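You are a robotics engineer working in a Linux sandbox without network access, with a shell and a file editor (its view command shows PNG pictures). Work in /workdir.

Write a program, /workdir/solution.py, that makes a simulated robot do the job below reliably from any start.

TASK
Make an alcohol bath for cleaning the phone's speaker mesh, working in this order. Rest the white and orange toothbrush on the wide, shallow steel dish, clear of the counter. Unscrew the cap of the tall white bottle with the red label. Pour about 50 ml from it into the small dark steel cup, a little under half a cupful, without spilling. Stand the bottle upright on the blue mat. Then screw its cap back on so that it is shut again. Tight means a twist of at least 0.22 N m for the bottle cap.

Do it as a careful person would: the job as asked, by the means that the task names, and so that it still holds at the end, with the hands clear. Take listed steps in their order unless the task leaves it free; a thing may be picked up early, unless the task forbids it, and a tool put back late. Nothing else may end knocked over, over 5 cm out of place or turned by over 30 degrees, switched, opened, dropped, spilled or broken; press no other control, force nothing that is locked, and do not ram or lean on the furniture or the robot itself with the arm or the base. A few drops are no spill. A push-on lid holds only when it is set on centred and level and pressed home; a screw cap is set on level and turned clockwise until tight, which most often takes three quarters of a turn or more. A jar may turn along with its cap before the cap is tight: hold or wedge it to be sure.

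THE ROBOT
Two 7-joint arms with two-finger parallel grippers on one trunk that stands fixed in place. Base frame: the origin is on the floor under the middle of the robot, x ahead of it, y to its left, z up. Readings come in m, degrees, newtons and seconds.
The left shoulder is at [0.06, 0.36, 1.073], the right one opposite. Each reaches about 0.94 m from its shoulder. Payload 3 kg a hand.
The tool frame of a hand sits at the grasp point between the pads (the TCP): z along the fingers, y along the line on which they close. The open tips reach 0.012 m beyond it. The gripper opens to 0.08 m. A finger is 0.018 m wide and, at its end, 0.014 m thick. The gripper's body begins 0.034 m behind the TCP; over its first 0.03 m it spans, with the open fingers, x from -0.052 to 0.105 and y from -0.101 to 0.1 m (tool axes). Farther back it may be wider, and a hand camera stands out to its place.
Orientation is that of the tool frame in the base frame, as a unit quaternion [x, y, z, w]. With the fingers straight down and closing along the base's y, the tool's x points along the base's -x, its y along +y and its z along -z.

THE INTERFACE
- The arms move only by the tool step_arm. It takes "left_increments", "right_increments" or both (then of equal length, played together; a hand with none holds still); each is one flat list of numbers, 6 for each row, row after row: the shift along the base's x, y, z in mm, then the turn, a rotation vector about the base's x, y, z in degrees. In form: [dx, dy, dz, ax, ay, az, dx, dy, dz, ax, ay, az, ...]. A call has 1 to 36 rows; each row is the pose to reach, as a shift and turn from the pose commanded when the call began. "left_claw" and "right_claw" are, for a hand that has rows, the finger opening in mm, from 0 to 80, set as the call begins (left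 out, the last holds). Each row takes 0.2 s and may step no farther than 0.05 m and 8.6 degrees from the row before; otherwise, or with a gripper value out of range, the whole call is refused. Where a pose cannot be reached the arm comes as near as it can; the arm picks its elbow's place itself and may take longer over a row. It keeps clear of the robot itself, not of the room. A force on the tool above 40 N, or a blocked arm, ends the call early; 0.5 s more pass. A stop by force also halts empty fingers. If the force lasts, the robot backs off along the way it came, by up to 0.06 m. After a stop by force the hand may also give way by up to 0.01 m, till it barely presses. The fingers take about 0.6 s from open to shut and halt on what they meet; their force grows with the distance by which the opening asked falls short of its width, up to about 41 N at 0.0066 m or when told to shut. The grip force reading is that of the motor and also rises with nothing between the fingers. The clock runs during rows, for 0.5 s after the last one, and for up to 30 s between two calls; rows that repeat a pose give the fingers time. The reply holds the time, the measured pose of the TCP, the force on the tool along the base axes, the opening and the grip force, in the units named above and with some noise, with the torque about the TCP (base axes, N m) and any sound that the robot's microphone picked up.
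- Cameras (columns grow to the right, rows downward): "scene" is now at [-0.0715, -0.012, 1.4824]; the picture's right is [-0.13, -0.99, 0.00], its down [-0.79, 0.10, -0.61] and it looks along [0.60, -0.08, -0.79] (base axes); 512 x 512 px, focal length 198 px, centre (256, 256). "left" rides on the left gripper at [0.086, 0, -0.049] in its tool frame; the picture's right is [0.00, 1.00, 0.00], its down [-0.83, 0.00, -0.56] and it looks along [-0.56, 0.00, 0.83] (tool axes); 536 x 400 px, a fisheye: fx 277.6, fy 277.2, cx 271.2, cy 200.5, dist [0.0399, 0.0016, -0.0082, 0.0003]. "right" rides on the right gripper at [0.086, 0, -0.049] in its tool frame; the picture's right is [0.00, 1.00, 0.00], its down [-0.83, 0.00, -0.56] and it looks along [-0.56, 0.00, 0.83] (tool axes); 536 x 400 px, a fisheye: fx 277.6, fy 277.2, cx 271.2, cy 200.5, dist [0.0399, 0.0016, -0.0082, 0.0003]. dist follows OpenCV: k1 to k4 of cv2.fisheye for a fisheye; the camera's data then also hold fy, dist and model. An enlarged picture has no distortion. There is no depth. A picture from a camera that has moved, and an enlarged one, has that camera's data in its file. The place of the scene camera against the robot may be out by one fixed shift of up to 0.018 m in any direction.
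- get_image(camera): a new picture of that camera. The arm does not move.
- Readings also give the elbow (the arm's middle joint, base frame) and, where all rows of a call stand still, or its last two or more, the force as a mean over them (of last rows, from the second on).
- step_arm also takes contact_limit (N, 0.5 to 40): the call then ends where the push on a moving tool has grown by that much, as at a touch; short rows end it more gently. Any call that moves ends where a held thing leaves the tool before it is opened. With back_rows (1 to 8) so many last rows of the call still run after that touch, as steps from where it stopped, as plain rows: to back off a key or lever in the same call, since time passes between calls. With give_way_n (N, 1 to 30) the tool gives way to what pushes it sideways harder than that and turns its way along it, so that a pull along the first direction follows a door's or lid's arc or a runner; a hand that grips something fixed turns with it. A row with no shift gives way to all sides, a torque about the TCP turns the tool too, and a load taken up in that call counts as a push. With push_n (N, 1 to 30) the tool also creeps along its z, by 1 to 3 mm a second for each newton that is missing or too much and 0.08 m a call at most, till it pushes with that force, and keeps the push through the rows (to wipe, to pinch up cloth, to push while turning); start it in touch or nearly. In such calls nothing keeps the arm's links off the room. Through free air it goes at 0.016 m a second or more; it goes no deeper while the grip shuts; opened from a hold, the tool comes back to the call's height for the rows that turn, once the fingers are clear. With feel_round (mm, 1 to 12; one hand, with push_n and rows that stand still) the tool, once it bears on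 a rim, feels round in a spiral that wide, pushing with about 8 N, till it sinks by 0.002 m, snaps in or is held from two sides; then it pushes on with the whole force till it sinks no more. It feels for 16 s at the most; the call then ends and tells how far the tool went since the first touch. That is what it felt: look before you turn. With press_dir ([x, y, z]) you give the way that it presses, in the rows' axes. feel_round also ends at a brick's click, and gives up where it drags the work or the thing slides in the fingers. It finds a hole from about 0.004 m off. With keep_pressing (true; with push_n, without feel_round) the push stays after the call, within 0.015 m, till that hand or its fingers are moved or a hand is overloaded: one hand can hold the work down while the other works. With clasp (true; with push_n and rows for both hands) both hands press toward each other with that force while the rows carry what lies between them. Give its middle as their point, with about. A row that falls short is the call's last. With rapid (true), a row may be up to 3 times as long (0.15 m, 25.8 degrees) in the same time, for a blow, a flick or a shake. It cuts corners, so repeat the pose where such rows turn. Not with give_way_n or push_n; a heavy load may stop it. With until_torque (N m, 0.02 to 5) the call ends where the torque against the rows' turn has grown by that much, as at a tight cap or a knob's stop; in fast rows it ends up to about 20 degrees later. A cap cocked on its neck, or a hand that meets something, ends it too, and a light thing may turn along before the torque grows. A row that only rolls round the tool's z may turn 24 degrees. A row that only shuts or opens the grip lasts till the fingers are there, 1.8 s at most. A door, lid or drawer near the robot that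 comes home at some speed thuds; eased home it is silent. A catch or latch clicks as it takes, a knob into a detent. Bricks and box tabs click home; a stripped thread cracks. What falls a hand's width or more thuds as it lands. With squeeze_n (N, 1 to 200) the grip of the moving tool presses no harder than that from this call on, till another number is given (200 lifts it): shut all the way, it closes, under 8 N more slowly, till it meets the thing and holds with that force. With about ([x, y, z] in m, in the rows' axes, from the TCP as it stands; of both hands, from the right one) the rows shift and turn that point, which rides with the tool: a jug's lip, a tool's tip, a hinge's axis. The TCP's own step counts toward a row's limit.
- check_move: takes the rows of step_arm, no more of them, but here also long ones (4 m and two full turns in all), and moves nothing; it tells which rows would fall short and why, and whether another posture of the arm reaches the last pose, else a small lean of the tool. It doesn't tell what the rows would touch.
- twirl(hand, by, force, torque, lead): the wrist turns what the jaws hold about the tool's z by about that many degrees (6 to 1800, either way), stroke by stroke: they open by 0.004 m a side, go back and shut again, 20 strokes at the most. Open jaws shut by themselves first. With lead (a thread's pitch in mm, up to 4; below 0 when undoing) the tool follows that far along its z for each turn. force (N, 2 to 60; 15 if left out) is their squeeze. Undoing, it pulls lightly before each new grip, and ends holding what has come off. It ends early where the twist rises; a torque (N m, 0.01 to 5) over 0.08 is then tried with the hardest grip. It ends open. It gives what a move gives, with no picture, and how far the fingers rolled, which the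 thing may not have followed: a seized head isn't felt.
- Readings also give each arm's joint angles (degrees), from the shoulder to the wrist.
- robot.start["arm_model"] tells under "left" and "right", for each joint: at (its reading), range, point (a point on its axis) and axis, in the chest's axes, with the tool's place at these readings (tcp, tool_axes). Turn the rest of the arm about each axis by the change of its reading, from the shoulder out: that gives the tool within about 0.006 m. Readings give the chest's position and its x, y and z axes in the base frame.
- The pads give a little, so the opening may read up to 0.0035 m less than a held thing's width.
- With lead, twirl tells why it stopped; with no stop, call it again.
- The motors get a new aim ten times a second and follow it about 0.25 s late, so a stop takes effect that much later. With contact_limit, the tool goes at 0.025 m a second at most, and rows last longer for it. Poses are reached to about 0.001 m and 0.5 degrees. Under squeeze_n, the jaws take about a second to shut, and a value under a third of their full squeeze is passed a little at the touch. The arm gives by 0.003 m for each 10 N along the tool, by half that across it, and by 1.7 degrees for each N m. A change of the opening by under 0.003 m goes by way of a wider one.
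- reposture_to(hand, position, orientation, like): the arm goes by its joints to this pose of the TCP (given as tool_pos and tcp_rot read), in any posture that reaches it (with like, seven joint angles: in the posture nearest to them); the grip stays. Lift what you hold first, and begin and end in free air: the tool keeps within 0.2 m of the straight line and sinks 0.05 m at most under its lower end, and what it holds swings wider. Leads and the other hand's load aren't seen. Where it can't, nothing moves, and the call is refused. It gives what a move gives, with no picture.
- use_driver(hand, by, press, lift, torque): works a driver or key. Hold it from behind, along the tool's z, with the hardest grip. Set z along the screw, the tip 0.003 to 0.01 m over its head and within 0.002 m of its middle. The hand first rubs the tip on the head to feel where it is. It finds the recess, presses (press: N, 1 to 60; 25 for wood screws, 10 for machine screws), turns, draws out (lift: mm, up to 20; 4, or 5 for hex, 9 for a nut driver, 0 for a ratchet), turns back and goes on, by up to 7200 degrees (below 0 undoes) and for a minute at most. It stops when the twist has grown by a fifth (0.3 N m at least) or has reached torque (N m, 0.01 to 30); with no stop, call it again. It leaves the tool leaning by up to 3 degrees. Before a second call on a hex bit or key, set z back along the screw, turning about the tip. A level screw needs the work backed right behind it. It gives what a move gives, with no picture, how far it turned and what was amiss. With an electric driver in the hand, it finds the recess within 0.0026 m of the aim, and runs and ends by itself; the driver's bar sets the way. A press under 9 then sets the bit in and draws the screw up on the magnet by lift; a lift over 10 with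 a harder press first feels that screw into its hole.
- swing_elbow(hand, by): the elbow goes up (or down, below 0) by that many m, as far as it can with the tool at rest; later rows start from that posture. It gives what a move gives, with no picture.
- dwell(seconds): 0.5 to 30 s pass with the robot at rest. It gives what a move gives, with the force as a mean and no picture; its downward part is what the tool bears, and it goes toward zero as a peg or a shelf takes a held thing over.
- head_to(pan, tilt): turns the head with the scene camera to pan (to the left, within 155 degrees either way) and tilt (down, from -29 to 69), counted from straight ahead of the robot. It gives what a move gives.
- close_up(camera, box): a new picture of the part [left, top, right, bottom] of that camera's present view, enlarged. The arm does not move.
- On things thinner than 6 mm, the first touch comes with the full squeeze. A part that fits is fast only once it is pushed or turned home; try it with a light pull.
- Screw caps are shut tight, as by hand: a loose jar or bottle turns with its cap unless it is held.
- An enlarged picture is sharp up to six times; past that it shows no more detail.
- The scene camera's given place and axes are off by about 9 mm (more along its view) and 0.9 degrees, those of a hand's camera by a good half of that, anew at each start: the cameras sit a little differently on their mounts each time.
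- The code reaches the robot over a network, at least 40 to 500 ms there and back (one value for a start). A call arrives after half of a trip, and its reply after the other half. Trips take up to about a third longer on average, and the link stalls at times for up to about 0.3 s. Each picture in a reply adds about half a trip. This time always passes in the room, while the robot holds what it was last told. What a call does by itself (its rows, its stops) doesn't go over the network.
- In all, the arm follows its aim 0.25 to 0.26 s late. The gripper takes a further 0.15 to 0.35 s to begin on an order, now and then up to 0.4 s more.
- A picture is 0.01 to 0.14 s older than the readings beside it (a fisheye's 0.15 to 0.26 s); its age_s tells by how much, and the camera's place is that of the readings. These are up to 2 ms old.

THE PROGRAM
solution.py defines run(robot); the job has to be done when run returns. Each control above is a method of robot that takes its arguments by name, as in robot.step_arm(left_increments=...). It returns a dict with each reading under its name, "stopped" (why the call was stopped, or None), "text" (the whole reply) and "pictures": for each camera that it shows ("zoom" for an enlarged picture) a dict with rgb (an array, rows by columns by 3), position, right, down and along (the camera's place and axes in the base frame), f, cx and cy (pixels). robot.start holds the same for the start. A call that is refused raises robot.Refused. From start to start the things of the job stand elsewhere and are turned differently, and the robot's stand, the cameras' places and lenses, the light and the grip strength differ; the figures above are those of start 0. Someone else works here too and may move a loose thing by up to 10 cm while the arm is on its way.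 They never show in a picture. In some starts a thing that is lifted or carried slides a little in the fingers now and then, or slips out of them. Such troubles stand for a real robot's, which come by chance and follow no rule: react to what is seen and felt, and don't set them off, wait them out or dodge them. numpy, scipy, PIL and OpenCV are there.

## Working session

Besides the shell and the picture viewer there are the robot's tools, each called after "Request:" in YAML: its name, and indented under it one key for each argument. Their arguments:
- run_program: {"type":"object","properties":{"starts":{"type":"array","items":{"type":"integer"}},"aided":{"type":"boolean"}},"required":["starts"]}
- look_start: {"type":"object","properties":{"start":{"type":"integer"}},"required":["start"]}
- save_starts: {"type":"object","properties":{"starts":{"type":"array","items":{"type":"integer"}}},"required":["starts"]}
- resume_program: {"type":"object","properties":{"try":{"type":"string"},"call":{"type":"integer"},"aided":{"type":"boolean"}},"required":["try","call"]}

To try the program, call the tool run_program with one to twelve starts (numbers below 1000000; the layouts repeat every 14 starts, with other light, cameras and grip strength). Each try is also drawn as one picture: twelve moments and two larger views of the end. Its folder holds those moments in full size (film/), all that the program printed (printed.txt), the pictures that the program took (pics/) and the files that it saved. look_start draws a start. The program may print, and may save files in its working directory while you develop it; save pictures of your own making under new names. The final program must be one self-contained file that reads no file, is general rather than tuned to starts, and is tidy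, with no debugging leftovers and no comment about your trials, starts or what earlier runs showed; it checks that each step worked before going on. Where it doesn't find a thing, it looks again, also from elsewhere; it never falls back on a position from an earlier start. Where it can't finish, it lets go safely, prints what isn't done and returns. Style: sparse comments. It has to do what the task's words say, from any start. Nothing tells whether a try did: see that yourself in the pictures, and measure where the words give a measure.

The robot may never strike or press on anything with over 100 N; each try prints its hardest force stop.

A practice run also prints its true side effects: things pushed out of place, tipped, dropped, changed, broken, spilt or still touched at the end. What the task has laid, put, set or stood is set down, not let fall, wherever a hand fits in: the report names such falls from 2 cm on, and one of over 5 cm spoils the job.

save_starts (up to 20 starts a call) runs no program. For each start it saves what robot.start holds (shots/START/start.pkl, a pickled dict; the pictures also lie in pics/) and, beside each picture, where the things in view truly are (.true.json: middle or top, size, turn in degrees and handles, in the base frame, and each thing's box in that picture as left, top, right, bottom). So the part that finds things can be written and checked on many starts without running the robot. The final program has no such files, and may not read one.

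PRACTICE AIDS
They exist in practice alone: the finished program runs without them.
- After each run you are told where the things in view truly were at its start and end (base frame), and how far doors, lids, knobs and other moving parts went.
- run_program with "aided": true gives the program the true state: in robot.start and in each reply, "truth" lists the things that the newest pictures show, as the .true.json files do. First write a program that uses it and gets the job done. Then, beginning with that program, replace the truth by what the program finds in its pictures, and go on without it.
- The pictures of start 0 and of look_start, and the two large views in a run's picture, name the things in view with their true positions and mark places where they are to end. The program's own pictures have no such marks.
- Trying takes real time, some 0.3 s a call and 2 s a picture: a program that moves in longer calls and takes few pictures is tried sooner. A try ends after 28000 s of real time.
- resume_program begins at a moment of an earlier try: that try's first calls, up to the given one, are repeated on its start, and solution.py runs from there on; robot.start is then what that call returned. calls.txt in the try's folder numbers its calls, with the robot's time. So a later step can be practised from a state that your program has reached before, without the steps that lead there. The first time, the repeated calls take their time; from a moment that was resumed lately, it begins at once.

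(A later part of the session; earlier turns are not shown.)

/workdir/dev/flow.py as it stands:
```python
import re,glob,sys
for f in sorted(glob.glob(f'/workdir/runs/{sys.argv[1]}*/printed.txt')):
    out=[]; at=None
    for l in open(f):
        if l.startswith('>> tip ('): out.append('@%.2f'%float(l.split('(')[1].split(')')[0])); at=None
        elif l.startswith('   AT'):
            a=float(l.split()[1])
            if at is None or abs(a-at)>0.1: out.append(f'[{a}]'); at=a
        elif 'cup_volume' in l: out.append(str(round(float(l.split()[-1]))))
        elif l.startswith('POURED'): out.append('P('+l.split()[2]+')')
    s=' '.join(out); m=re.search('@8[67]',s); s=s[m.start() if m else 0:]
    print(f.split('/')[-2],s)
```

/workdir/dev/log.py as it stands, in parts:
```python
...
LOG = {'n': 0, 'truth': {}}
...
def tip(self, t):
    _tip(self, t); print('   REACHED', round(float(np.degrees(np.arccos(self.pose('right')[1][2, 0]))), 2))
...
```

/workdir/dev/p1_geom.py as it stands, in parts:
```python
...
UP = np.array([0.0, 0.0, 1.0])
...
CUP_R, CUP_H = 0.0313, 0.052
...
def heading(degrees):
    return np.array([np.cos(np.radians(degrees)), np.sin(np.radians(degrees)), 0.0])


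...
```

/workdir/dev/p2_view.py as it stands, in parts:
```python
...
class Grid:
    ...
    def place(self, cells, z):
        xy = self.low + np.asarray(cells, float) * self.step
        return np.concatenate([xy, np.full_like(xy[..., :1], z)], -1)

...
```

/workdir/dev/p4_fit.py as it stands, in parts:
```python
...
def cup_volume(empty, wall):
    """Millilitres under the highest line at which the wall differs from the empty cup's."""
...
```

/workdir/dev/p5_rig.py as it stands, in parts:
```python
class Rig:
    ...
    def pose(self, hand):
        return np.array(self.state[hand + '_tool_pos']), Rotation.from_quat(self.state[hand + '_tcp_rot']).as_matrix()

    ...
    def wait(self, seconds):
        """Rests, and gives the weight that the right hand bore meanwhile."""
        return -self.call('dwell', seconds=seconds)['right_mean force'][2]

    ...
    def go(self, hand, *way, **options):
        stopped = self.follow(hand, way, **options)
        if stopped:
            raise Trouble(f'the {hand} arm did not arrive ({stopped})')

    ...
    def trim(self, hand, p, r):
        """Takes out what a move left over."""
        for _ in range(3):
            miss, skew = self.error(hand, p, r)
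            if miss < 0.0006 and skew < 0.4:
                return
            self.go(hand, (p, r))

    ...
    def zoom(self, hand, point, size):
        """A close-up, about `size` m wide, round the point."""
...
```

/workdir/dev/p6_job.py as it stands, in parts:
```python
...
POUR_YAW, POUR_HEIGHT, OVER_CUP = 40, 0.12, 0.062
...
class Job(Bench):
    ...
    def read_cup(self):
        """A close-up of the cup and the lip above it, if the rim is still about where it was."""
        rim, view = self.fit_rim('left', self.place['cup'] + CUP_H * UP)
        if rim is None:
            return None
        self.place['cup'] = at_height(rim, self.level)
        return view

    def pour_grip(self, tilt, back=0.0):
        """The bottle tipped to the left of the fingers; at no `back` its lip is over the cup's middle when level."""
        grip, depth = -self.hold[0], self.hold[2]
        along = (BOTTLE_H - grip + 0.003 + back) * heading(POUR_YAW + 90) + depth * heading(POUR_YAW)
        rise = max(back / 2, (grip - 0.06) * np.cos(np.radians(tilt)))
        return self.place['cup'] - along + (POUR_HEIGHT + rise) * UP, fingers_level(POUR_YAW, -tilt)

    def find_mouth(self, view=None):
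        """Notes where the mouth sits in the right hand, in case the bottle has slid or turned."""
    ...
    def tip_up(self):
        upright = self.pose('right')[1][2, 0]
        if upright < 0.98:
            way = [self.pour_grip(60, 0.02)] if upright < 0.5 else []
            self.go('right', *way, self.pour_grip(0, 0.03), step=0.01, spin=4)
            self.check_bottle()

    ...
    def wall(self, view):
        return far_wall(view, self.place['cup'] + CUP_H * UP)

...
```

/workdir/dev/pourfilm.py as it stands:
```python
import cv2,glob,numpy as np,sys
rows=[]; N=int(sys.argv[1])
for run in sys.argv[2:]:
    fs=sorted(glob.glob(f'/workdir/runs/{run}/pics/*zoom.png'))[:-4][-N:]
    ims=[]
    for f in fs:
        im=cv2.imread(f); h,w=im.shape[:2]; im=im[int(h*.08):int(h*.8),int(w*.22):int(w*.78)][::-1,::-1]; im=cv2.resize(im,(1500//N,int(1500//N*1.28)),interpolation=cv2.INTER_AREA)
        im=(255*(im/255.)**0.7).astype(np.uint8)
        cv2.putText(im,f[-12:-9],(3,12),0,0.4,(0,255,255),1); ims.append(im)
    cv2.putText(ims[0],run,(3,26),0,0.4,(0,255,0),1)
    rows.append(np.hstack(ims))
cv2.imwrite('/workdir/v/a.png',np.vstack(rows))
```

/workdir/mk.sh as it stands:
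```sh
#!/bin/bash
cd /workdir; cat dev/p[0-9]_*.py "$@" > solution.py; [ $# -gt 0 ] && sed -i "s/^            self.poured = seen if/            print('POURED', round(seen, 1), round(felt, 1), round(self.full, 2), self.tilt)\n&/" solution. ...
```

View /workdir/v/a.png

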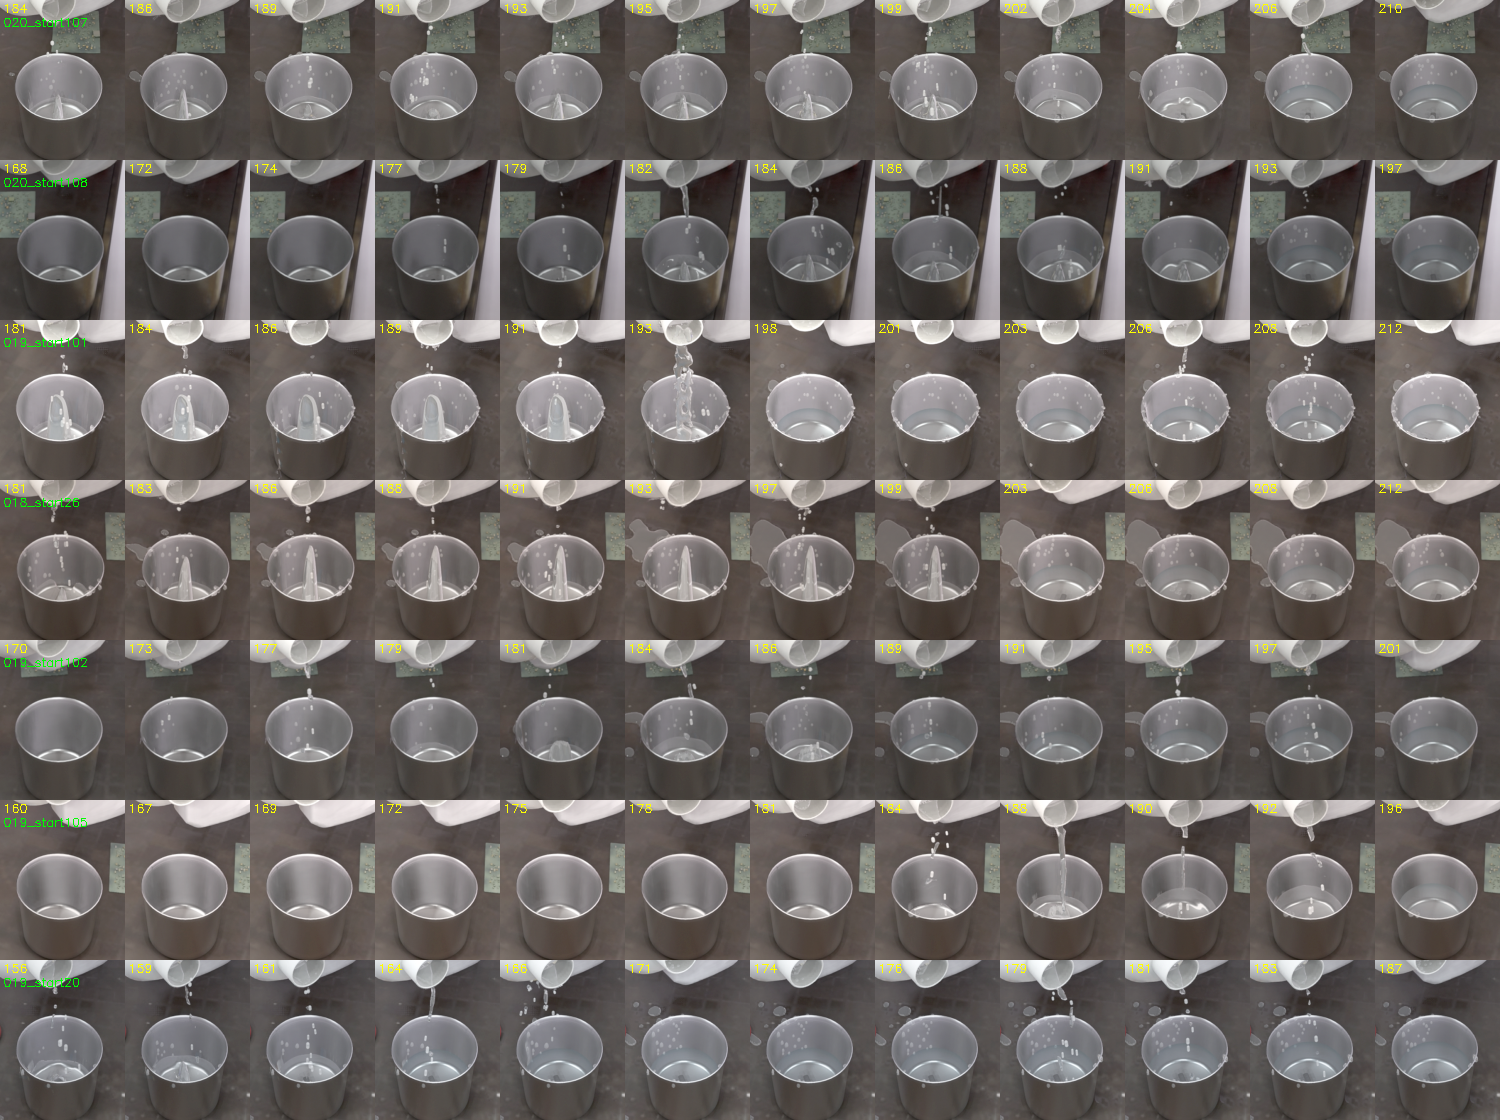

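```bash
cd /workdir
grep -n "dwell" runs/018_start26/calls.txt | sed -n 1,30p | cut -c1-120; grep "dwell 30" runs/018_start26/printed.txt; head -5 runs/018_start26/calls.txt | cut -c1-200
```

```text
4:4 5.7 s dwell
12:12 16.3 s dwell
47:47 93.5 s dwell
51:51 99.5 s dwell
55:55 104.5 s dwell
62:62 117.0 s dwell
66:66 123.8 s dwell
69:69 131.2 s dwell
92:92 226.9 s dwell
96:96 239.5 s dwell
100:100 244.6 s dwell
104:104 254.1 s dwell
108:108 263.2 s dwell
110:110 270.1 s dwell
115:115 278.2 s dwell
120:120 287.2 s dwell
128:128 326.6 s dwell
129:129 357.4 s dwell
131:131 360.6 s dwell
133:133 362.9 s dwell
136:136 366.3 s dwell
139:139 369.6 s dwell
142:142 372.9 s dwell
145:145 376.2 s dwell
148:148 379.7 s dwell
150:150 382.0 s dwell
152:152 384.2 s dwell
155:155 387.5 s dwell
157:157 389.8 s dwell
160:160 393.1 s dwell
128 dwell 30 [-0.01, -0.01, -2.4] [-0.06, 0.02, -0.08]
129 dwell 30 [-0.01, -0.03, -2.41] [-0.02, -0.04, -0.04]
170 dwell 30 [0.05, 0.02, -1.99] [0.01, 0.0, 0.0]
178 dwell 30 [0.01, 0.03, -2.02] [0.0, 0.01, -0.02]
1 3.1 s step_arm
2 3.4 s get_image
3 3.8 s get_image
4 5.7 s dwell
5 6.0 s get_image
```

```bash
cd /workdir && cat > dev/x_pour.py <<'EOF'
import base64, pickle, sys
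_pg = Job.pour_grip
def pg(self, tilt, back=0.0):
    p, r = _pg(self, tilt, back); return p + VAR['fwd'] * heading(POUR_YAW + 90) - VAR.get('low', 0) * UP, r
Job.pour_grip = pg
def run(robot):
    first, LOG['n'], saved = pickle.loads(base64.b64decode(RESUME))
    st = dict(robot.dwell(seconds=1)); st['pictures'] = {h: robot.get_image(camera=h)['pictures'][h] for h in ('left', 'right')}
    robot.start = st
    job = Job(robot); vars(job).update(saved); out = []
    try:
        job.read_cup(); job.find_mouth()
        tilt = VAR['from']
        job.go('right', job.pour_grip(tilt), spin=2, step=0.004); job.trim('right', *job.pour_grip(tilt))
        before = job.wall(job.read_cup()); t0 = job.state['clock']
        for t, n in VAR['plan']:
            job.tip(t); out.append(f'@{t}[{np.degrees(np.arccos(job.pose("right")[1][2, 0])):.2f}]')
            for _ in range(n):
                if VAR.get('dwell'): job.wait(VAR['dwell'])
                rim = job.place['cup'] + CUP_H * UP
                view = job.zoom('left', rim + 0.028 * UP, 0.15)
                ml = cup_volume(before, job.wall(view)); out.append(f'{ml:.0f}({job.state["clock"] - t0:.1f}s)')
                if ml > VAR.get('stop', 46): break
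            if ml > VAR.get('stop', 46): break
        job.tip(t - 6); job.wait(8)
        out.append(f'final {cup_volume(before, job.wall(job.read_cup())):.0f}')
        job.tip_up(); job.zoom('left', job.place['cup'], 0.2)
    except Exception:
        traceback.print_exc(file=sys.stdout)
    print('=' * 2500); print(VAR, ' '.join(out))
EOF
cat > xp.sh <<'EOF'
#!/bin/bash
cd /workdir; L=$(grep "^STATE 3 " runs/$1/printed.txt); echo "RESUME = '$(echo $L | cut -d' ' -f4)'; VAR = $2" > dev/resume.py
./mk.sh dev/log.py dev/resume.py dev/x_pour.py
EOF
chmod +x xp.sh; ./xp.sh 018_start26 "dict(fwd=0.007, plan=[(87,1),(88.5,1),(90,12),(90.5,6)], **{'from':85.5})"
```

```text
1431 solution.py
```

Request:
resume_program:
  try: "018_start26"
  call: 129

```text
start 26: the program ran to its end; ended at 391 s after 34 calls; force stops 0; side effects: alcohol bottle is still touched; alcohol bottle/cap is still touched; picture: runs/021_start26/film.png
truly, at the start (base frame, m): toothbrush middle [0.506, 0.033, 0.809], turned -113.0 degrees; steel parts dish middle [0.8, 0.11, 0.821], turned -90.0 degrees; alcohol bottle middle [0.517, -0.193, 0.893], turned -111.0 degrees; steel rinse cup middle [0.59, -0.432, 0.826], turned 87.0 degrees; silicone repair mat middle [0.578, 0.137, 0.802], turned -90.0 degrees; bottle cap middle [0.517, -0.193, 0.98], turned -111.0 degrees; sim tray middle [0.671, 0.136, 0.803], turned -100.0 degrees; pink swivel cap middle [0.705, 0.123, 0.808], turned to -0.0 degrees (shut 0.0, open 360.0); pink screwdriver middle [0.698, 0.068, 0.806], turned 83.0 degrees; phone back cover middle [0.68, 0.223, 0.808], turned 94.0 degrees; pry pick middle [0.571, 0.243, 0.802], turned -80.0 degrees; tape roll middle [0.758, 0.004, 0.816],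 turned -31.0 degrees; glue tube middle [0.708, -0.049, 0.809], turned -165.0 degrees; microfibre cloth middle [0.638, -0.124, 0.805]; red lead middle [0.676, -0.298, 0.805]; used display pouch middle [0.618, 0.387, 0.806], turned 169.0 degrees
truly, at the end (base frame, m): toothbrush middle [0.833, 0.097, 0.837], turned 164.0 degrees; steel parts dish middle [0.8, 0.11, 0.821], turned -90.0 degrees; alcohol bottle middle [0.68, -0.535, 0.954], turned -126.0 degrees; steel rinse cup middle [0.59, -0.432, 0.826], turned 87.0 degrees; silicone repair mat middle [0.578, 0.137, 0.802], turned -90.0 degrees; bottle cap middle [0.539, -0.242, 1.156], turned -159.0 degrees; main board middle [0.55, -0.53, 0.801], turned -78.0 degrees; pliers middle [0.55, -0.658, 0.808], turned -10.0 degrees; insulating tape middle [0.87, -0.53, 0.809], turned -90.0 degrees; battery pack middle [0.726, -0.326, 0.815], turned -37.0 degrees; spring clamp middle [0.871, -0.664, 0.814], turned -70.0 degrees; red lead middle [0.676, -0.298, 0.805]; short lead middle [0.732, -0.283, 0.803]; lead connector middle [0.704, -0.263, 0.802], turned -100.0 degrees; kitchen scale middle [0.63, -0.82, 0.809], turned -90.0 degrees; teal phone middle [0.756, -0.214, 0.806], turned -89.0 degrees
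truly, parts that move: pink swivel cap turns from 0 (shut) to 360 (open) degrees: -0 at the start, -0 to -0 on the way, -0 at the end
====================================================================================================================================================================================================================================================================================================================================================================================================================================================================================================================================================================================================================================================================================================================================================================================================================================================================================================================================================================================================================================================================================================================================================================================================================================================================================================================================================================================================================================================================================================================================================================================================================================================================================================================================================================================================================================================================================================================================================================================================================================================================================================================================================================================================================================================================================================================
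{'fwd': 0.007, 'plan': [(87, 1), (88.5, 1), (90, 12), (90.5, 6)], 'from': 85.5} @87[86.92] 0(1.5s) @88.5[88.34] 0(3.0s) @90[90.29] 19(4.5s) 14(4.5s) 24(4.5s) 27(4.5s) 31(4.5s) 41(4.5s) 34(4.5s) 37(4.5s) 38(4.5s) 37(4.5s) 43(4.5s) 43(4.5s) @90.5[90.29] 48(10.8s) final 50
```

```bash
cd /workdir; cat > dev/pf.py <<'EOF'
import cv2,glob,numpy as np,sys
rows=[]; N=12
for run in sys.argv[1:]:
    fs=sorted(glob.glob(f'/workdir/runs/{run}*/pics/*zoom.png'))[4:]
    if len(fs)>N: fs=[fs[i] for i in np.linspace(0,len(fs)-3,N-2).round().astype(int)]+fs[-2:]
    ims=[]
    for f in fs:
        im=cv2.imread(f); h,w=im.shape[:2]
        im=im[int(h*.1):int(h*.9),int(w*.19):int(w*.81)] if f!=fs[-1] else im[:,int(w*.11):int(w*.89)]
        im=cv2.resize(im[::-1,::-1],(1500//N,int(1500//N*1.28)),interpolation=cv2.INTER_AREA)
        im=(255*(im/255.)**0.7).astype(np.uint8)
        cv2.putText(im,f[-12:-9],(3,12),0,0.4,(0,255,255),1); ims.append(im)
    cv2.putText(ims[0],run,(3,26),0,0.4,(0,255,0),1)
    rows.append(np.hstack(ims+[ims[0]*0]*(N-len(ims))))
cv2.imwrite('/workdir/v/a.png',np.vstack(rows))
EOF
./xp.sh 018_start26 "dict(fwd=0.007, plan=[(87,1),(88.5,1),(91,12)], stop=40, **{'from':85.5})"
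```

```text
1431 solution.py
```

Request:
resume_program:
  try: "018_start26"
  call: 129

```text
start 26: the program ran to its end; ended at 384 s after 23 calls; force stops 0; side effects: spilled 5 ml or g; alcohol bottle is still touched; alcohol bottle/cap is still touched; something was spilt; picture: runs/022_start26/film.png
truly, at the start (base frame, m): toothbrush middle [0.506, 0.033, 0.809], turned -113.0 degrees; steel parts dish middle [0.8, 0.11, 0.821], turned -90.0 degrees; alcohol bottle middle [0.517, -0.193, 0.893], turned -111.0 degrees; steel rinse cup middle [0.59, -0.432, 0.826], turned 87.0 degrees; silicone repair mat middle [0.578, 0.137, 0.802], turned -90.0 degrees; bottle cap middle [0.517, -0.193, 0.98], turned -111.0 degrees; sim tray middle [0.671, 0.136, 0.803], turned -100.0 degrees; pink swivel cap middle [0.705, 0.123, 0.808], turned to -0.0 degrees (shut 0.0, open 360.0); pink screwdriver middle [0.698, 0.068, 0.806], turned 83.0 degrees; phone back cover middle [0.68, 0.223, 0.808], turned 94.0 degrees; pry pick middle [0.571, 0.243, 0.802], turned -80.0 degrees; tape roll middle [0.758, 0.004, 0.816], turned -31.0 degrees; glue tube middle [0.708, -0.049, 0.809], turned -165.0 degrees; microfibre cloth middle [0.638, -0.124, 0.805]; red lead middle [0.676, -0.298, 0.805]; used display pouch middle [0.618, 0.387, 0.806], turned 169.0 degrees
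truly, at the end (base frame, m): toothbrush middle [0.833, 0.097, 0.837], turned 164.0 degrees; steel parts dish middle [0.8, 0.11, 0.821], turned -90.0 degrees; alcohol bottle middle [0.678, -0.536, 0.954], turned -126.0 degrees; steel rinse cup middle [0.59, -0.432, 0.826], turned 87.0 degrees; silicone repair mat middle [0.578, 0.137, 0.802], turned -90.0 degrees; bottle cap middle [0.539, -0.242, 1.156], turned -159.0 degrees; main board middle [0.55, -0.53, 0.801], turned -78.0 degrees; pliers middle [0.55, -0.658, 0.808], turned -10.0 degrees; insulating tape middle [0.87, -0.53, 0.809], turned -90.0 degrees; battery pack middle [0.726, -0.326, 0.815], turned -37.0 degrees; spring clamp middle [0.871, -0.664, 0.814], turned -70.0 degrees; red lead middle [0.676, -0.298, 0.805]; short lead middle [0.732, -0.283, 0.803]; lead connector middle [0.704, -0.263, 0.802], turned -100.0 degrees; kitchen scale middle [0.63, -0.82, 0.809], turned -90.0 degrees; teal phone middle [0.756, -0.214, 0.806], turned -89.0 degrees
truly, parts that move: pink swivel cap turns from 0 (shut) to 360 (open) degrees: -0 at the start, -0 to -0 on the way, -0 at the end
=============================================================================================================================================================================================================================================================================================================================================================================================================================================================================================================================================================================================================================================================================================================================================================================================================================================================================================================================================================================================================================================================================================================================================================================================================================================================================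============================================================================================================================================================================================================================================================================================================================================================================================================================================================================================================================================================================================================================================================================================================================================================================================================================================================================================================================================================================================================================================================================================================================
{'fwd': 0.007, 'plan': [(87, 1), (88.5, 1), (91, 12)], 'stop': 40, 'from': 85.5} @87[86.70] 0(1.5s) @88.5[88.48] 1(3.0s) @91[91.42] 10(4.5s) 18(4.5s) 36(4.5s) 28(4.5s) 44(4.5s) final 53
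```

```bash
cd /workdir && ./xp.sh 018_start26 "dict(fwd=0.012, plan=[(87,1),(88.5,1),(90,12),(90.5,6)], **{'from':85.5})"
```

```text
1431 solution.py
```

Request:
resume_program:
  try: "018_start26"
  call: 129

```text
start 26: the program ran to its end; ended at 391 s after 34 calls; force stops 0; side effects: alcohol bottle is still touched; alcohol bottle/cap is still touched; picture: runs/023_start26/film.png
truly, at the start (base frame, m): toothbrush middle [0.506, 0.033, 0.809], turned -113.0 degrees; steel parts dish middle [0.8, 0.11, 0.821], turned -90.0 degrees; alcohol bottle middle [0.517, -0.193, 0.893], turned -111.0 degrees; steel rinse cup middle [0.59, -0.432, 0.826], turned 87.0 degrees; silicone repair mat middle [0.578, 0.137, 0.802], turned -90.0 degrees; bottle cap middle [0.517, -0.193, 0.98], turned -111.0 degrees; sim tray middle [0.671, 0.136, 0.803], turned -100.0 degrees; pink swivel cap middle [0.705, 0.123, 0.808], turned to -0.0 degrees (shut 0.0, open 360.0); pink screwdriver middle [0.698, 0.068, 0.806], turned 83.0 degrees; phone back cover middle [0.68, 0.223, 0.808], turned 94.0 degrees; pry pick middle [0.571, 0.243, 0.802], turned -80.0 degrees; tape roll middle [0.758, 0.004, 0.816], turned -31.0 degrees; glue tube middle [0.708, -0.049, 0.809], turned -165.0 degrees; microfibre cloth middle [0.638, -0.124, 0.805]; red lead middle [0.676, -0.298, 0.805]; used display pouch middle [0.618, 0.387, 0.806], turned 169.0 degrees
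truly, at the end (base frame, m): toothbrush middle [0.833, 0.097, 0.837], turned 164.0 degrees; steel parts dish middle [0.8, 0.11, 0.821], turned -90.0 degrees; alcohol bottle middle [0.675, -0.53, 0.954], turned -125.0 degrees; steel rinse cup middle [0.59, -0.432, 0.826], turned 87.0 degrees; silicone repair mat middle [0.578, 0.137, 0.802], turned -90.0 degrees; bottle cap middle [0.538, -0.242, 1.157], turned -159.0 degrees; main board middle [0.55, -0.53, 0.801], turned -78.0 degrees; pliers middle [0.55, -0.658, 0.808], turned -10.0 degrees; insulating tape middle [0.87, -0.53, 0.809], turned -90.0 degrees; battery pack middle [0.726, -0.326, 0.815], turned -37.0 degrees; spring clamp middle [0.871, -0.664, 0.814], turned -70.0 degrees; red lead middle [0.676, -0.298, 0.805]; short lead middle [0.732, -0.283, 0.803]; lead connector middle [0.704, -0.263, 0.802], turned -100.0 degrees; kitchen scale middle [0.63, -0.82, 0.809], turned -90.0 degrees; teal phone middle [0.756, -0.214, 0.806], turned -89.0 degrees
truly, parts that move: pink swivel cap turns from 0 (shut) to 360 (open) degrees: -0 at the start, -0 to -0 on the way, -0 at the end
==============================================================================================================================================================================================================================================================================================================================================================================================================================================================================================================================================================================================================================================================================================================================================================================================================================================================================================================================================================================================================================================================================================================================================================================================================================================================================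======================================================================================================================================================================================================================================================================================================================================================================================================================================================================================================================================================================================================================================================================================================================================================================================================================================================================================================================================================================================================================================
{'fwd': 0.012, 'plan': [(87, 1), (88.5, 1), (90, 12), (90.5, 6)], 'from': 85.5} @87[86.74] 0(1.5s) @88.5[88.69] 1(3.0s) @90[89.68] 16(4.5s) 14(4.5s) 18(4.5s) 28(4.5s) 37(4.5s) 40(4.5s) 37(4.5s) 32(4.5s) 34(4.5s) 33(4.5s) 40(4.5s) 40(4.5s) @90.5[90.76] 51(10.6s) final 56
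```

```bash
cd /workdir && ./xp.sh 018_start26 "dict(fwd=0.012, dwell=1, plan=[(87,1),(88.5,8),(89,5),(90,5)], **{'from':85.5})"
```

```text
1431 solution.py
```

Request:
resume_program:
  try: "018_start26"
  call: 129

```text
start 26: the program ran to its end; ended at 420 s after 50 calls; force stops 0; side effects: alcohol bottle is still touched; alcohol bottle/cap is still touched; picture: runs/024_start26/film.png
truly, at the start (base frame, m): toothbrush middle [0.506, 0.033, 0.809], turned -113.0 degrees; steel parts dish middle [0.8, 0.11, 0.821], turned -90.0 degrees; alcohol bottle middle [0.517, -0.193, 0.893], turned -111.0 degrees; steel rinse cup middle [0.59, -0.432, 0.826], turned 87.0 degrees; silicone repair mat middle [0.578, 0.137, 0.802], turned -90.0 degrees; bottle cap middle [0.517, -0.193, 0.98], turned -111.0 degrees; sim tray middle [0.671, 0.136, 0.803], turned -100.0 degrees; pink swivel cap middle [0.705, 0.123, 0.808], turned to -0.0 degrees (shut 0.0, open 360.0); pink screwdriver middle [0.698, 0.068, 0.806], turned 83.0 degrees; phone back cover middle [0.68, 0.223, 0.808], turned 94.0 degrees; pry pick middle [0.571, 0.243, 0.802], turned -80.0 degrees; tape roll middle [0.758, 0.004, 0.816], turned -31.0 degrees; glue tube middle [0.708, -0.049, 0.809], turned -165.0 degrees; microfibre cloth middle [0.638, -0.124, 0.805]; red lead middle [0.676, -0.298, 0.805]; used display pouch middle [0.618, 0.387, 0.806], turned 169.0 degrees
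truly, at the end (base frame, m): toothbrush middle [0.833, 0.097, 0.837], turned 164.0 degrees; steel parts dish middle [0.8, 0.11, 0.821], turned -90.0 degrees; alcohol bottle middle [0.674, -0.532, 0.954], turned -126.0 degrees; steel rinse cup middle [0.59, -0.432, 0.826], turned 87.0 degrees; silicone repair mat middle [0.578, 0.137, 0.802], turned -90.0 degrees; bottle cap middle [0.539, -0.242, 1.156], turned -159.0 degrees; main board middle [0.55, -0.53, 0.801], turned -78.0 degrees; pliers middle [0.55, -0.658, 0.808], turned -10.0 degrees; insulating tape middle [0.87, -0.53, 0.809], turned -90.0 degrees; battery pack middle [0.726, -0.326, 0.815], turned -37.0 degrees; spring clamp middle [0.871, -0.664, 0.814], turned -70.0 degrees; red lead middle [0.676, -0.298, 0.805]; short lead middle [0.732, -0.283, 0.803]; lead connector middle [0.704, -0.263, 0.802], turned -100.0 degrees; kitchen scale middle [0.63, -0.82, 0.809], turned -90.0 degrees; teal phone middle [0.756, -0.214, 0.806], turned -89.0 degrees
truly, parts that move: pink swivel cap turns from 0 (shut) to 360 (open) degrees: -0 at the start, -0 to -0 on the way, -0 at the end
=============================================================================================================================================================================================================================================================================================================================================================================================================================================================================================================================================================================================================================================================================================================================================================================================================================================================================================================================================================================================================================================================================================================================================================================================================================================================================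=====================================================================================================================================================================================================================================================================================================================================================================================================================================================================================================================================================================================================================================================================================================================================================================================================================================================================================================================================================================================================================
{'fwd': 0.012, 'dwell': 1, 'plan': [(87, 1), (88.5, 8), (89, 5), (90, 5)], 'from': 85.5} @87[87.14] 0(3.5s) @88.5[88.40] 8(6.7s) 13(9.0s) 19(11.4s) 10(13.6s) 11(15.9s) 23(18.1s) 23(20.2s) 23(22.6s) @89[89.06] 30(25.7s) 36(28.0s) 40(30.2s) 42(32.5s) 45(34.8s) @90[89.82] 51(38.0s) final 53
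```

```bash
cd /workdir; python3 dev/pf.py 021 022 023 024
```

```text
(no output)
```

View /workdir/v/a.png

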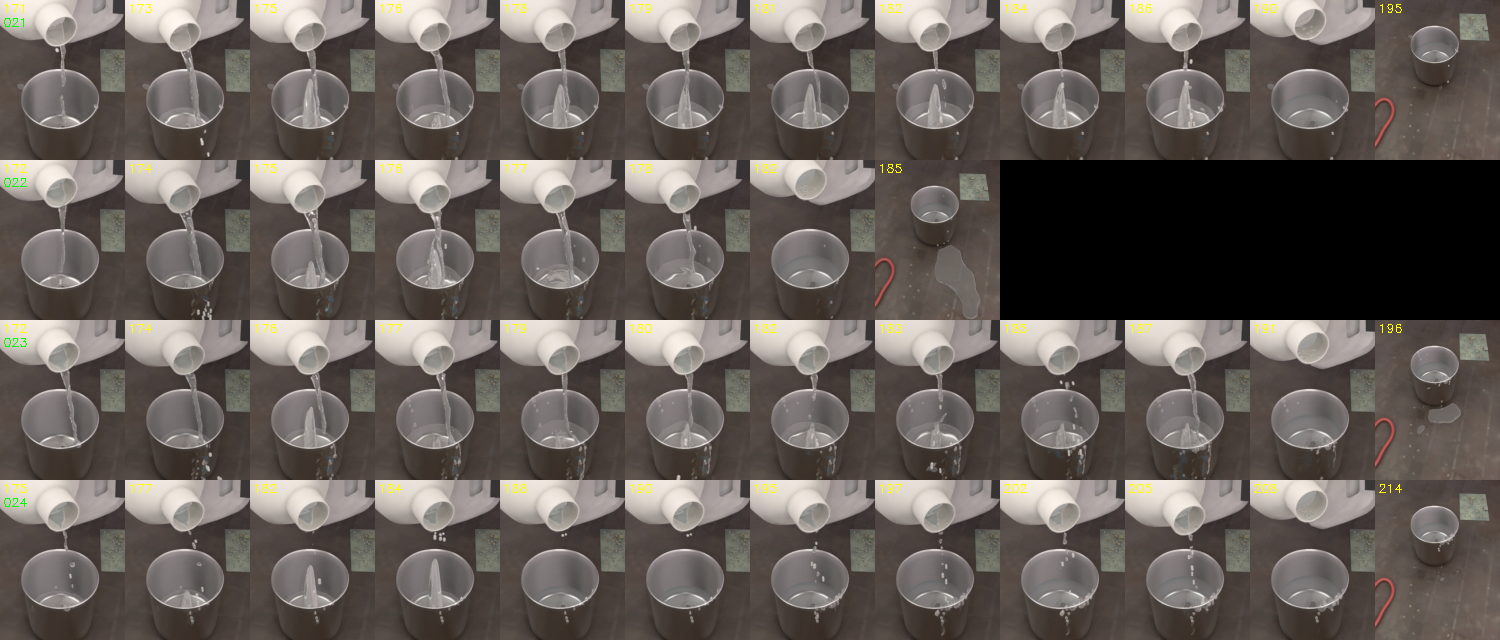

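```bash
cd /workdir
cat dev/kin.py; cat dev/search1.py; grep -h "step_arm r" runs/019_start10[0-6]/printed.txt runs/020*/printed.txt | awk '$NF>0.07' | grep -E ", -(5|6|7|8)[0-9]\] F" | awk 'NR%14==0' | cut -c1-110 | head -14
```

```text
import numpy as np, pickle
from scipy.spatial.transform import Rotation as Rot
def rot(axis,deg):
    a=np.asarray(axis,float); x,y,z=a/np.linalg.norm(a); t=np.radians(deg); c,s=np.cos(t),np.sin(t); C=1-c
    return np.array([[c+x*x*C,x*y*C-z*s,x*z*C+y*s],[y*x*C+z*s,c+y*y*C,y*z*C-x*s],[z*x*C-y*s,z*y*C+x*s,c+z*z*C]])
class Kin:
    def __init__(s,start,hand):
        m=start['arm_model'][hand]; s.at=np.array(m['at']); s.rng=np.array(m['range'])
        c=np.array(start['chest position'])
        s.pt=np.array(m['point'])+c; s.ax=np.array(m['axis']); s.tcp=np.array(m['tcp'])+c; s.R0=np.array(m['tool_axes']).T
    def fk(s,q):
        R=np.eye(3); t=np.zeros(3); P=[];A=[]
        for i in range(7):
            P.append(R@s.pt[i]+t); A.append(R@s.ax[i])
            Ri=rot(s.ax[i],q[i]-s.at[i]); t=t+R@(s.pt[i]-Ri@s.pt[i]); R=R@Ri
        return R@s.tcp+t,R@s.R0,np.array(P),np.array(A)
    def ik(s,p,R,q0,it=80,null=0.0):
        q=np.array(q0,float); mid=s.rng.mean(1); half=(s.rng[:,1]-s.rng[:,0])/2
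        for k in range(it):
            t,Rt,P,A=s.fk(q)
            e=np.r_[p-t,0.3*Rot.from_matrix(R@Rt.T).as_rotvec()]
            if np.linalg.norm(e)<3e-4 and (not null or k>10): break
            J=np.vstack([np.cross(A,t-P).T,0.3*A.T])
            Ji=J.T@np.linalg.inv(J@J.T+1e-4*np.eye(6))
            dq=np.degrees(Ji@e)
            if null: dq+=(np.eye(7)-Ji@J)@(-null*((q-mid)/half)**5*20)
            dq*=min(1,20/max(abs(dq).max(),1e-9))
            q=np.clip(q+dq,s.rng[:,0],s.rng[:,1])
        return q,np.linalg.norm(e)
    def margin(s,q): return np.minimum(q-s.rng[:,0],s.rng[:,1]-q)
def side(psi,up=1,pitch=0):
    d=np.array([np.cos(np.radians(psi)),np.sin(np.radians(psi)),0]); x=np.array([0,0,up*1.]); y=np.cross(d,x)
    R=np.c_[x,y,d]
    return rot(np.cross([0,0,1],d),pitch)@R
from kin import *
np.set_printoptions(precision=2,suppress=True,linewidth=200)
st=pickle.load(open('/workdir/shots/0/start.pkl','rb')); K=Kin(st,'right')
rng=np.random.default_rng(0)
for b in [(0.467,-0.353),(0.535,-0.125),(0.621,-0.279),(0.55,0.08)]:
  for psi in (0,30,60,90):
    sols=[]
    for k in range(40):
        q,e=K.ik(np.array([*b,0.895]),side(psi),rng.uniform(K.rng[:,0],K.rng[:,1])*0.8,null=0.3)
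        if e<2e-3:
            _,_,P,_=K.fk(q)
            if P[3][2]>0.95: sols.append((K.margin(q).min(),q,P[3],P[4]))
    sols.sort(key=lambda a:-a[0])
    seen=[]
    print(b,psi,len(sols))
    for m,q,el,w in sols:
        key=(q[4]>0,q[6]>-45,abs(q[2])>90)
        if key in seen or key[2]: continue
        seen.append(key); print('    ',round(m),q.round(),el,w)
168 412s step_arm r [0.7541, -0.5674, 0.9206] q [-21, 45, -12, 97, 111, 84, -51] F [-0.1, 0.5, -2.0] w 0.072 
162 368s step_arm r [0.5857, -0.4708, 0.9209] q [-4, 26, -29, 137, 113, 94, -67] F [0.7, 1.0, -2.6] w 0.0705 
159 366s step_arm r [0.6417, -0.5365, 0.9215] q [-22, 32, -14, 121, 108, 89, -61] F [-0.8, 0.0, -2.0] w 0.0711
163 374s step_arm r [0.6292, -0.4474, 0.9194] q [-9, 26, -18, 132, 116, 87, -66] F [-0.4, -0.1, -1.7] w 0.072 
109 253s step_arm r [0.576, -0.4144, 0.9299] q [-96, 50, 70, 141, 93, 42, -59] F [0.5, 0.1, -2.7] w 0.0722 
120 261s step_arm r [0.6607, -0.5027, 0.9212] q [-4, 34, -28, 122, 117, 93, -51] F [0.7, 0.2, -1.5] w 0.0705 
125 326s step_arm r [0.6063, -0.543, 0.9218] q [-21, 30, -18, 126, 105, 92, -54] F [-0.8, 0.3, -2.1] w 0.0721 
123 290s step_arm r [0.6542, -0.5207, 0.9238] q [-18, 32, -16, 121, 110, 89, -52] F [0.4, 0.2, -1.7] w 0.0718 
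```

```bash
cd /workdir && ls && ls dev && wc -l dev/p[0-9]_*.py && cat mk.sh && cat dev/p1_geom.py
```

```text
dev
dev_bak_2340
lg.sh
mk.sh
pics
res.sh
runs
shots
show_truth.py
solution.py
start0
sum.sh
v
xp.sh
base0.py
exp1.py
exp2.py
exp3.py
exp4.py
flow.py
kin.py
log.py
p1_geom.py
p2_view.py
p3_find.py
p4_fit.py
p5_rig.py
p6_job.py
pf.py
pourfilm.py
resume.py
run1.py
run2.py
search1.py
sheet.py
stages.py
t1.py
t10.py
t11.py
t12.py
t13.py
t14.py
t2.py
t3.py
t4.py
t5.py
t6.py
t7.py
t8.py
t9.py
tail.py
tools.py
x_dose.py
x_pour.py
   81 dev/p1_geom.py
  166 dev/p2_view.py
  146 dev/p3_find.py
  139 dev/p4_fit.py
  134 dev/p5_rig.py
  662 dev/p6_job.py
 1328 total
#!/bin/bash
cd /workdir; cat dev/p[0-9]_*.py "$@" > solution.py; [ $# -gt 0 ] && sed -i "s/^            self.poured = seen if/            print('POURED', round(seen, 1), round(felt, 1), round(self.full, 2), self.tilt)\n&/" solution.py; python3 -c "import ast;ast.parse(open('solution.py').read())"; wc -l solution.py
"""Alcohol bath: brush into the dish, bottle opened, 50 ml poured, bottle stood on the mat and shut.

The right hand holds the bottle from the side. The left hand moves the brush, works the cap
and watches the pour. All places come from the hand cameras, which are calibrated first.
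"""
import cv2
import numpy as np
from scipy import ndimage
from scipy.optimize import least_squares
from scipy.spatial import ConvexHull
from scipy.spatial.transform import Rotation

UP = np.array([0.0, 0.0, 1.0])
CAMERA = np.array([0.086, 0.0, -0.049])     # hand camera in the tool frame
SIGHT = np.array([-0.56, 0.0, 0.83])

# Sizes of the things, in m.
BOTTLE_R, BOTTLE_H, MOUTH_R = 0.0362, 0.186, 0.01235
PROFILE = [0.135, 0.146, 0.152, 0.160, 0.168], [BOTTLE_R, 0.0338, 0.0303, 0.0243, 0.0136]   # height, radius
CAP_R, CAP_H, CAP_TOP = 0.0164, 0.019, 0.189
CUP_R, CUP_H = 0.0313, 0.052
CUP_FLOOR, CUP_FLOOR_R, CUP_TAPER = 0.002, 0.0269, 0.065
DISH_R, DISH_H = 0.074, 0.042
BRUSH_PATCH, MAT_H = 0.066, 0.004           # from the brush's waist to its orange tail


class Trouble(Exception):
    """A step failed and could not be put right."""


class Slipped(Trouble):
    """The bottle has left the fingers or sits badly in them."""


def unit(v):
    return np.asarray(v, float) / np.linalg.norm(v, axis=-1, keepdims=True)


def turn(axis, degrees):
    return Rotation.from_rotvec(unit(axis) * np.radians(degrees)).as_matrix()


def rotvec(matrix):
    return Rotation.from_matrix(matrix).as_rotvec(degrees=True)


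def heading(degrees):
    return np.array([np.cos(np.radians(degrees)), np.sin(np.radians(degrees)), 0.0])


def bearing(v):
    return float(np.degrees(np.arctan2(v[1], v[0])))


def at_height(p, z):
    return np.array([p[0], p[1], z], float)


def flat_distance(a, b):
    return float(np.hypot(a[0] - b[0], a[1] - b[1]))


def fingers_down(yaw, lean=0.0):
    """Camera on the side opposite to `yaw`; a positive lean lifts the camera."""
    return turn(UP, yaw) @ turn([0, 1, 0], lean) @ np.diag([-1.0, 1.0, -1.0])


def wrist_yaw(rotation):
    """The yaw of `fingers_down`, counted the way that the wrist has room to turn."""
    return (bearing(rotation[:, 1]) + 150) % 360 - 240


def fingers_level(yaw, roll=0.0):
    """Fingers level toward `yaw`, camera on top; a positive roll tips a held bottle to their right."""
    return turn(heading(yaw), roll) @ fingers_down(yaw + 180, 90)


def viewpoint(target, rotation, distance):
    return np.asarray(target) - rotation @ (CAMERA + distance * SIGHT), rotation
```

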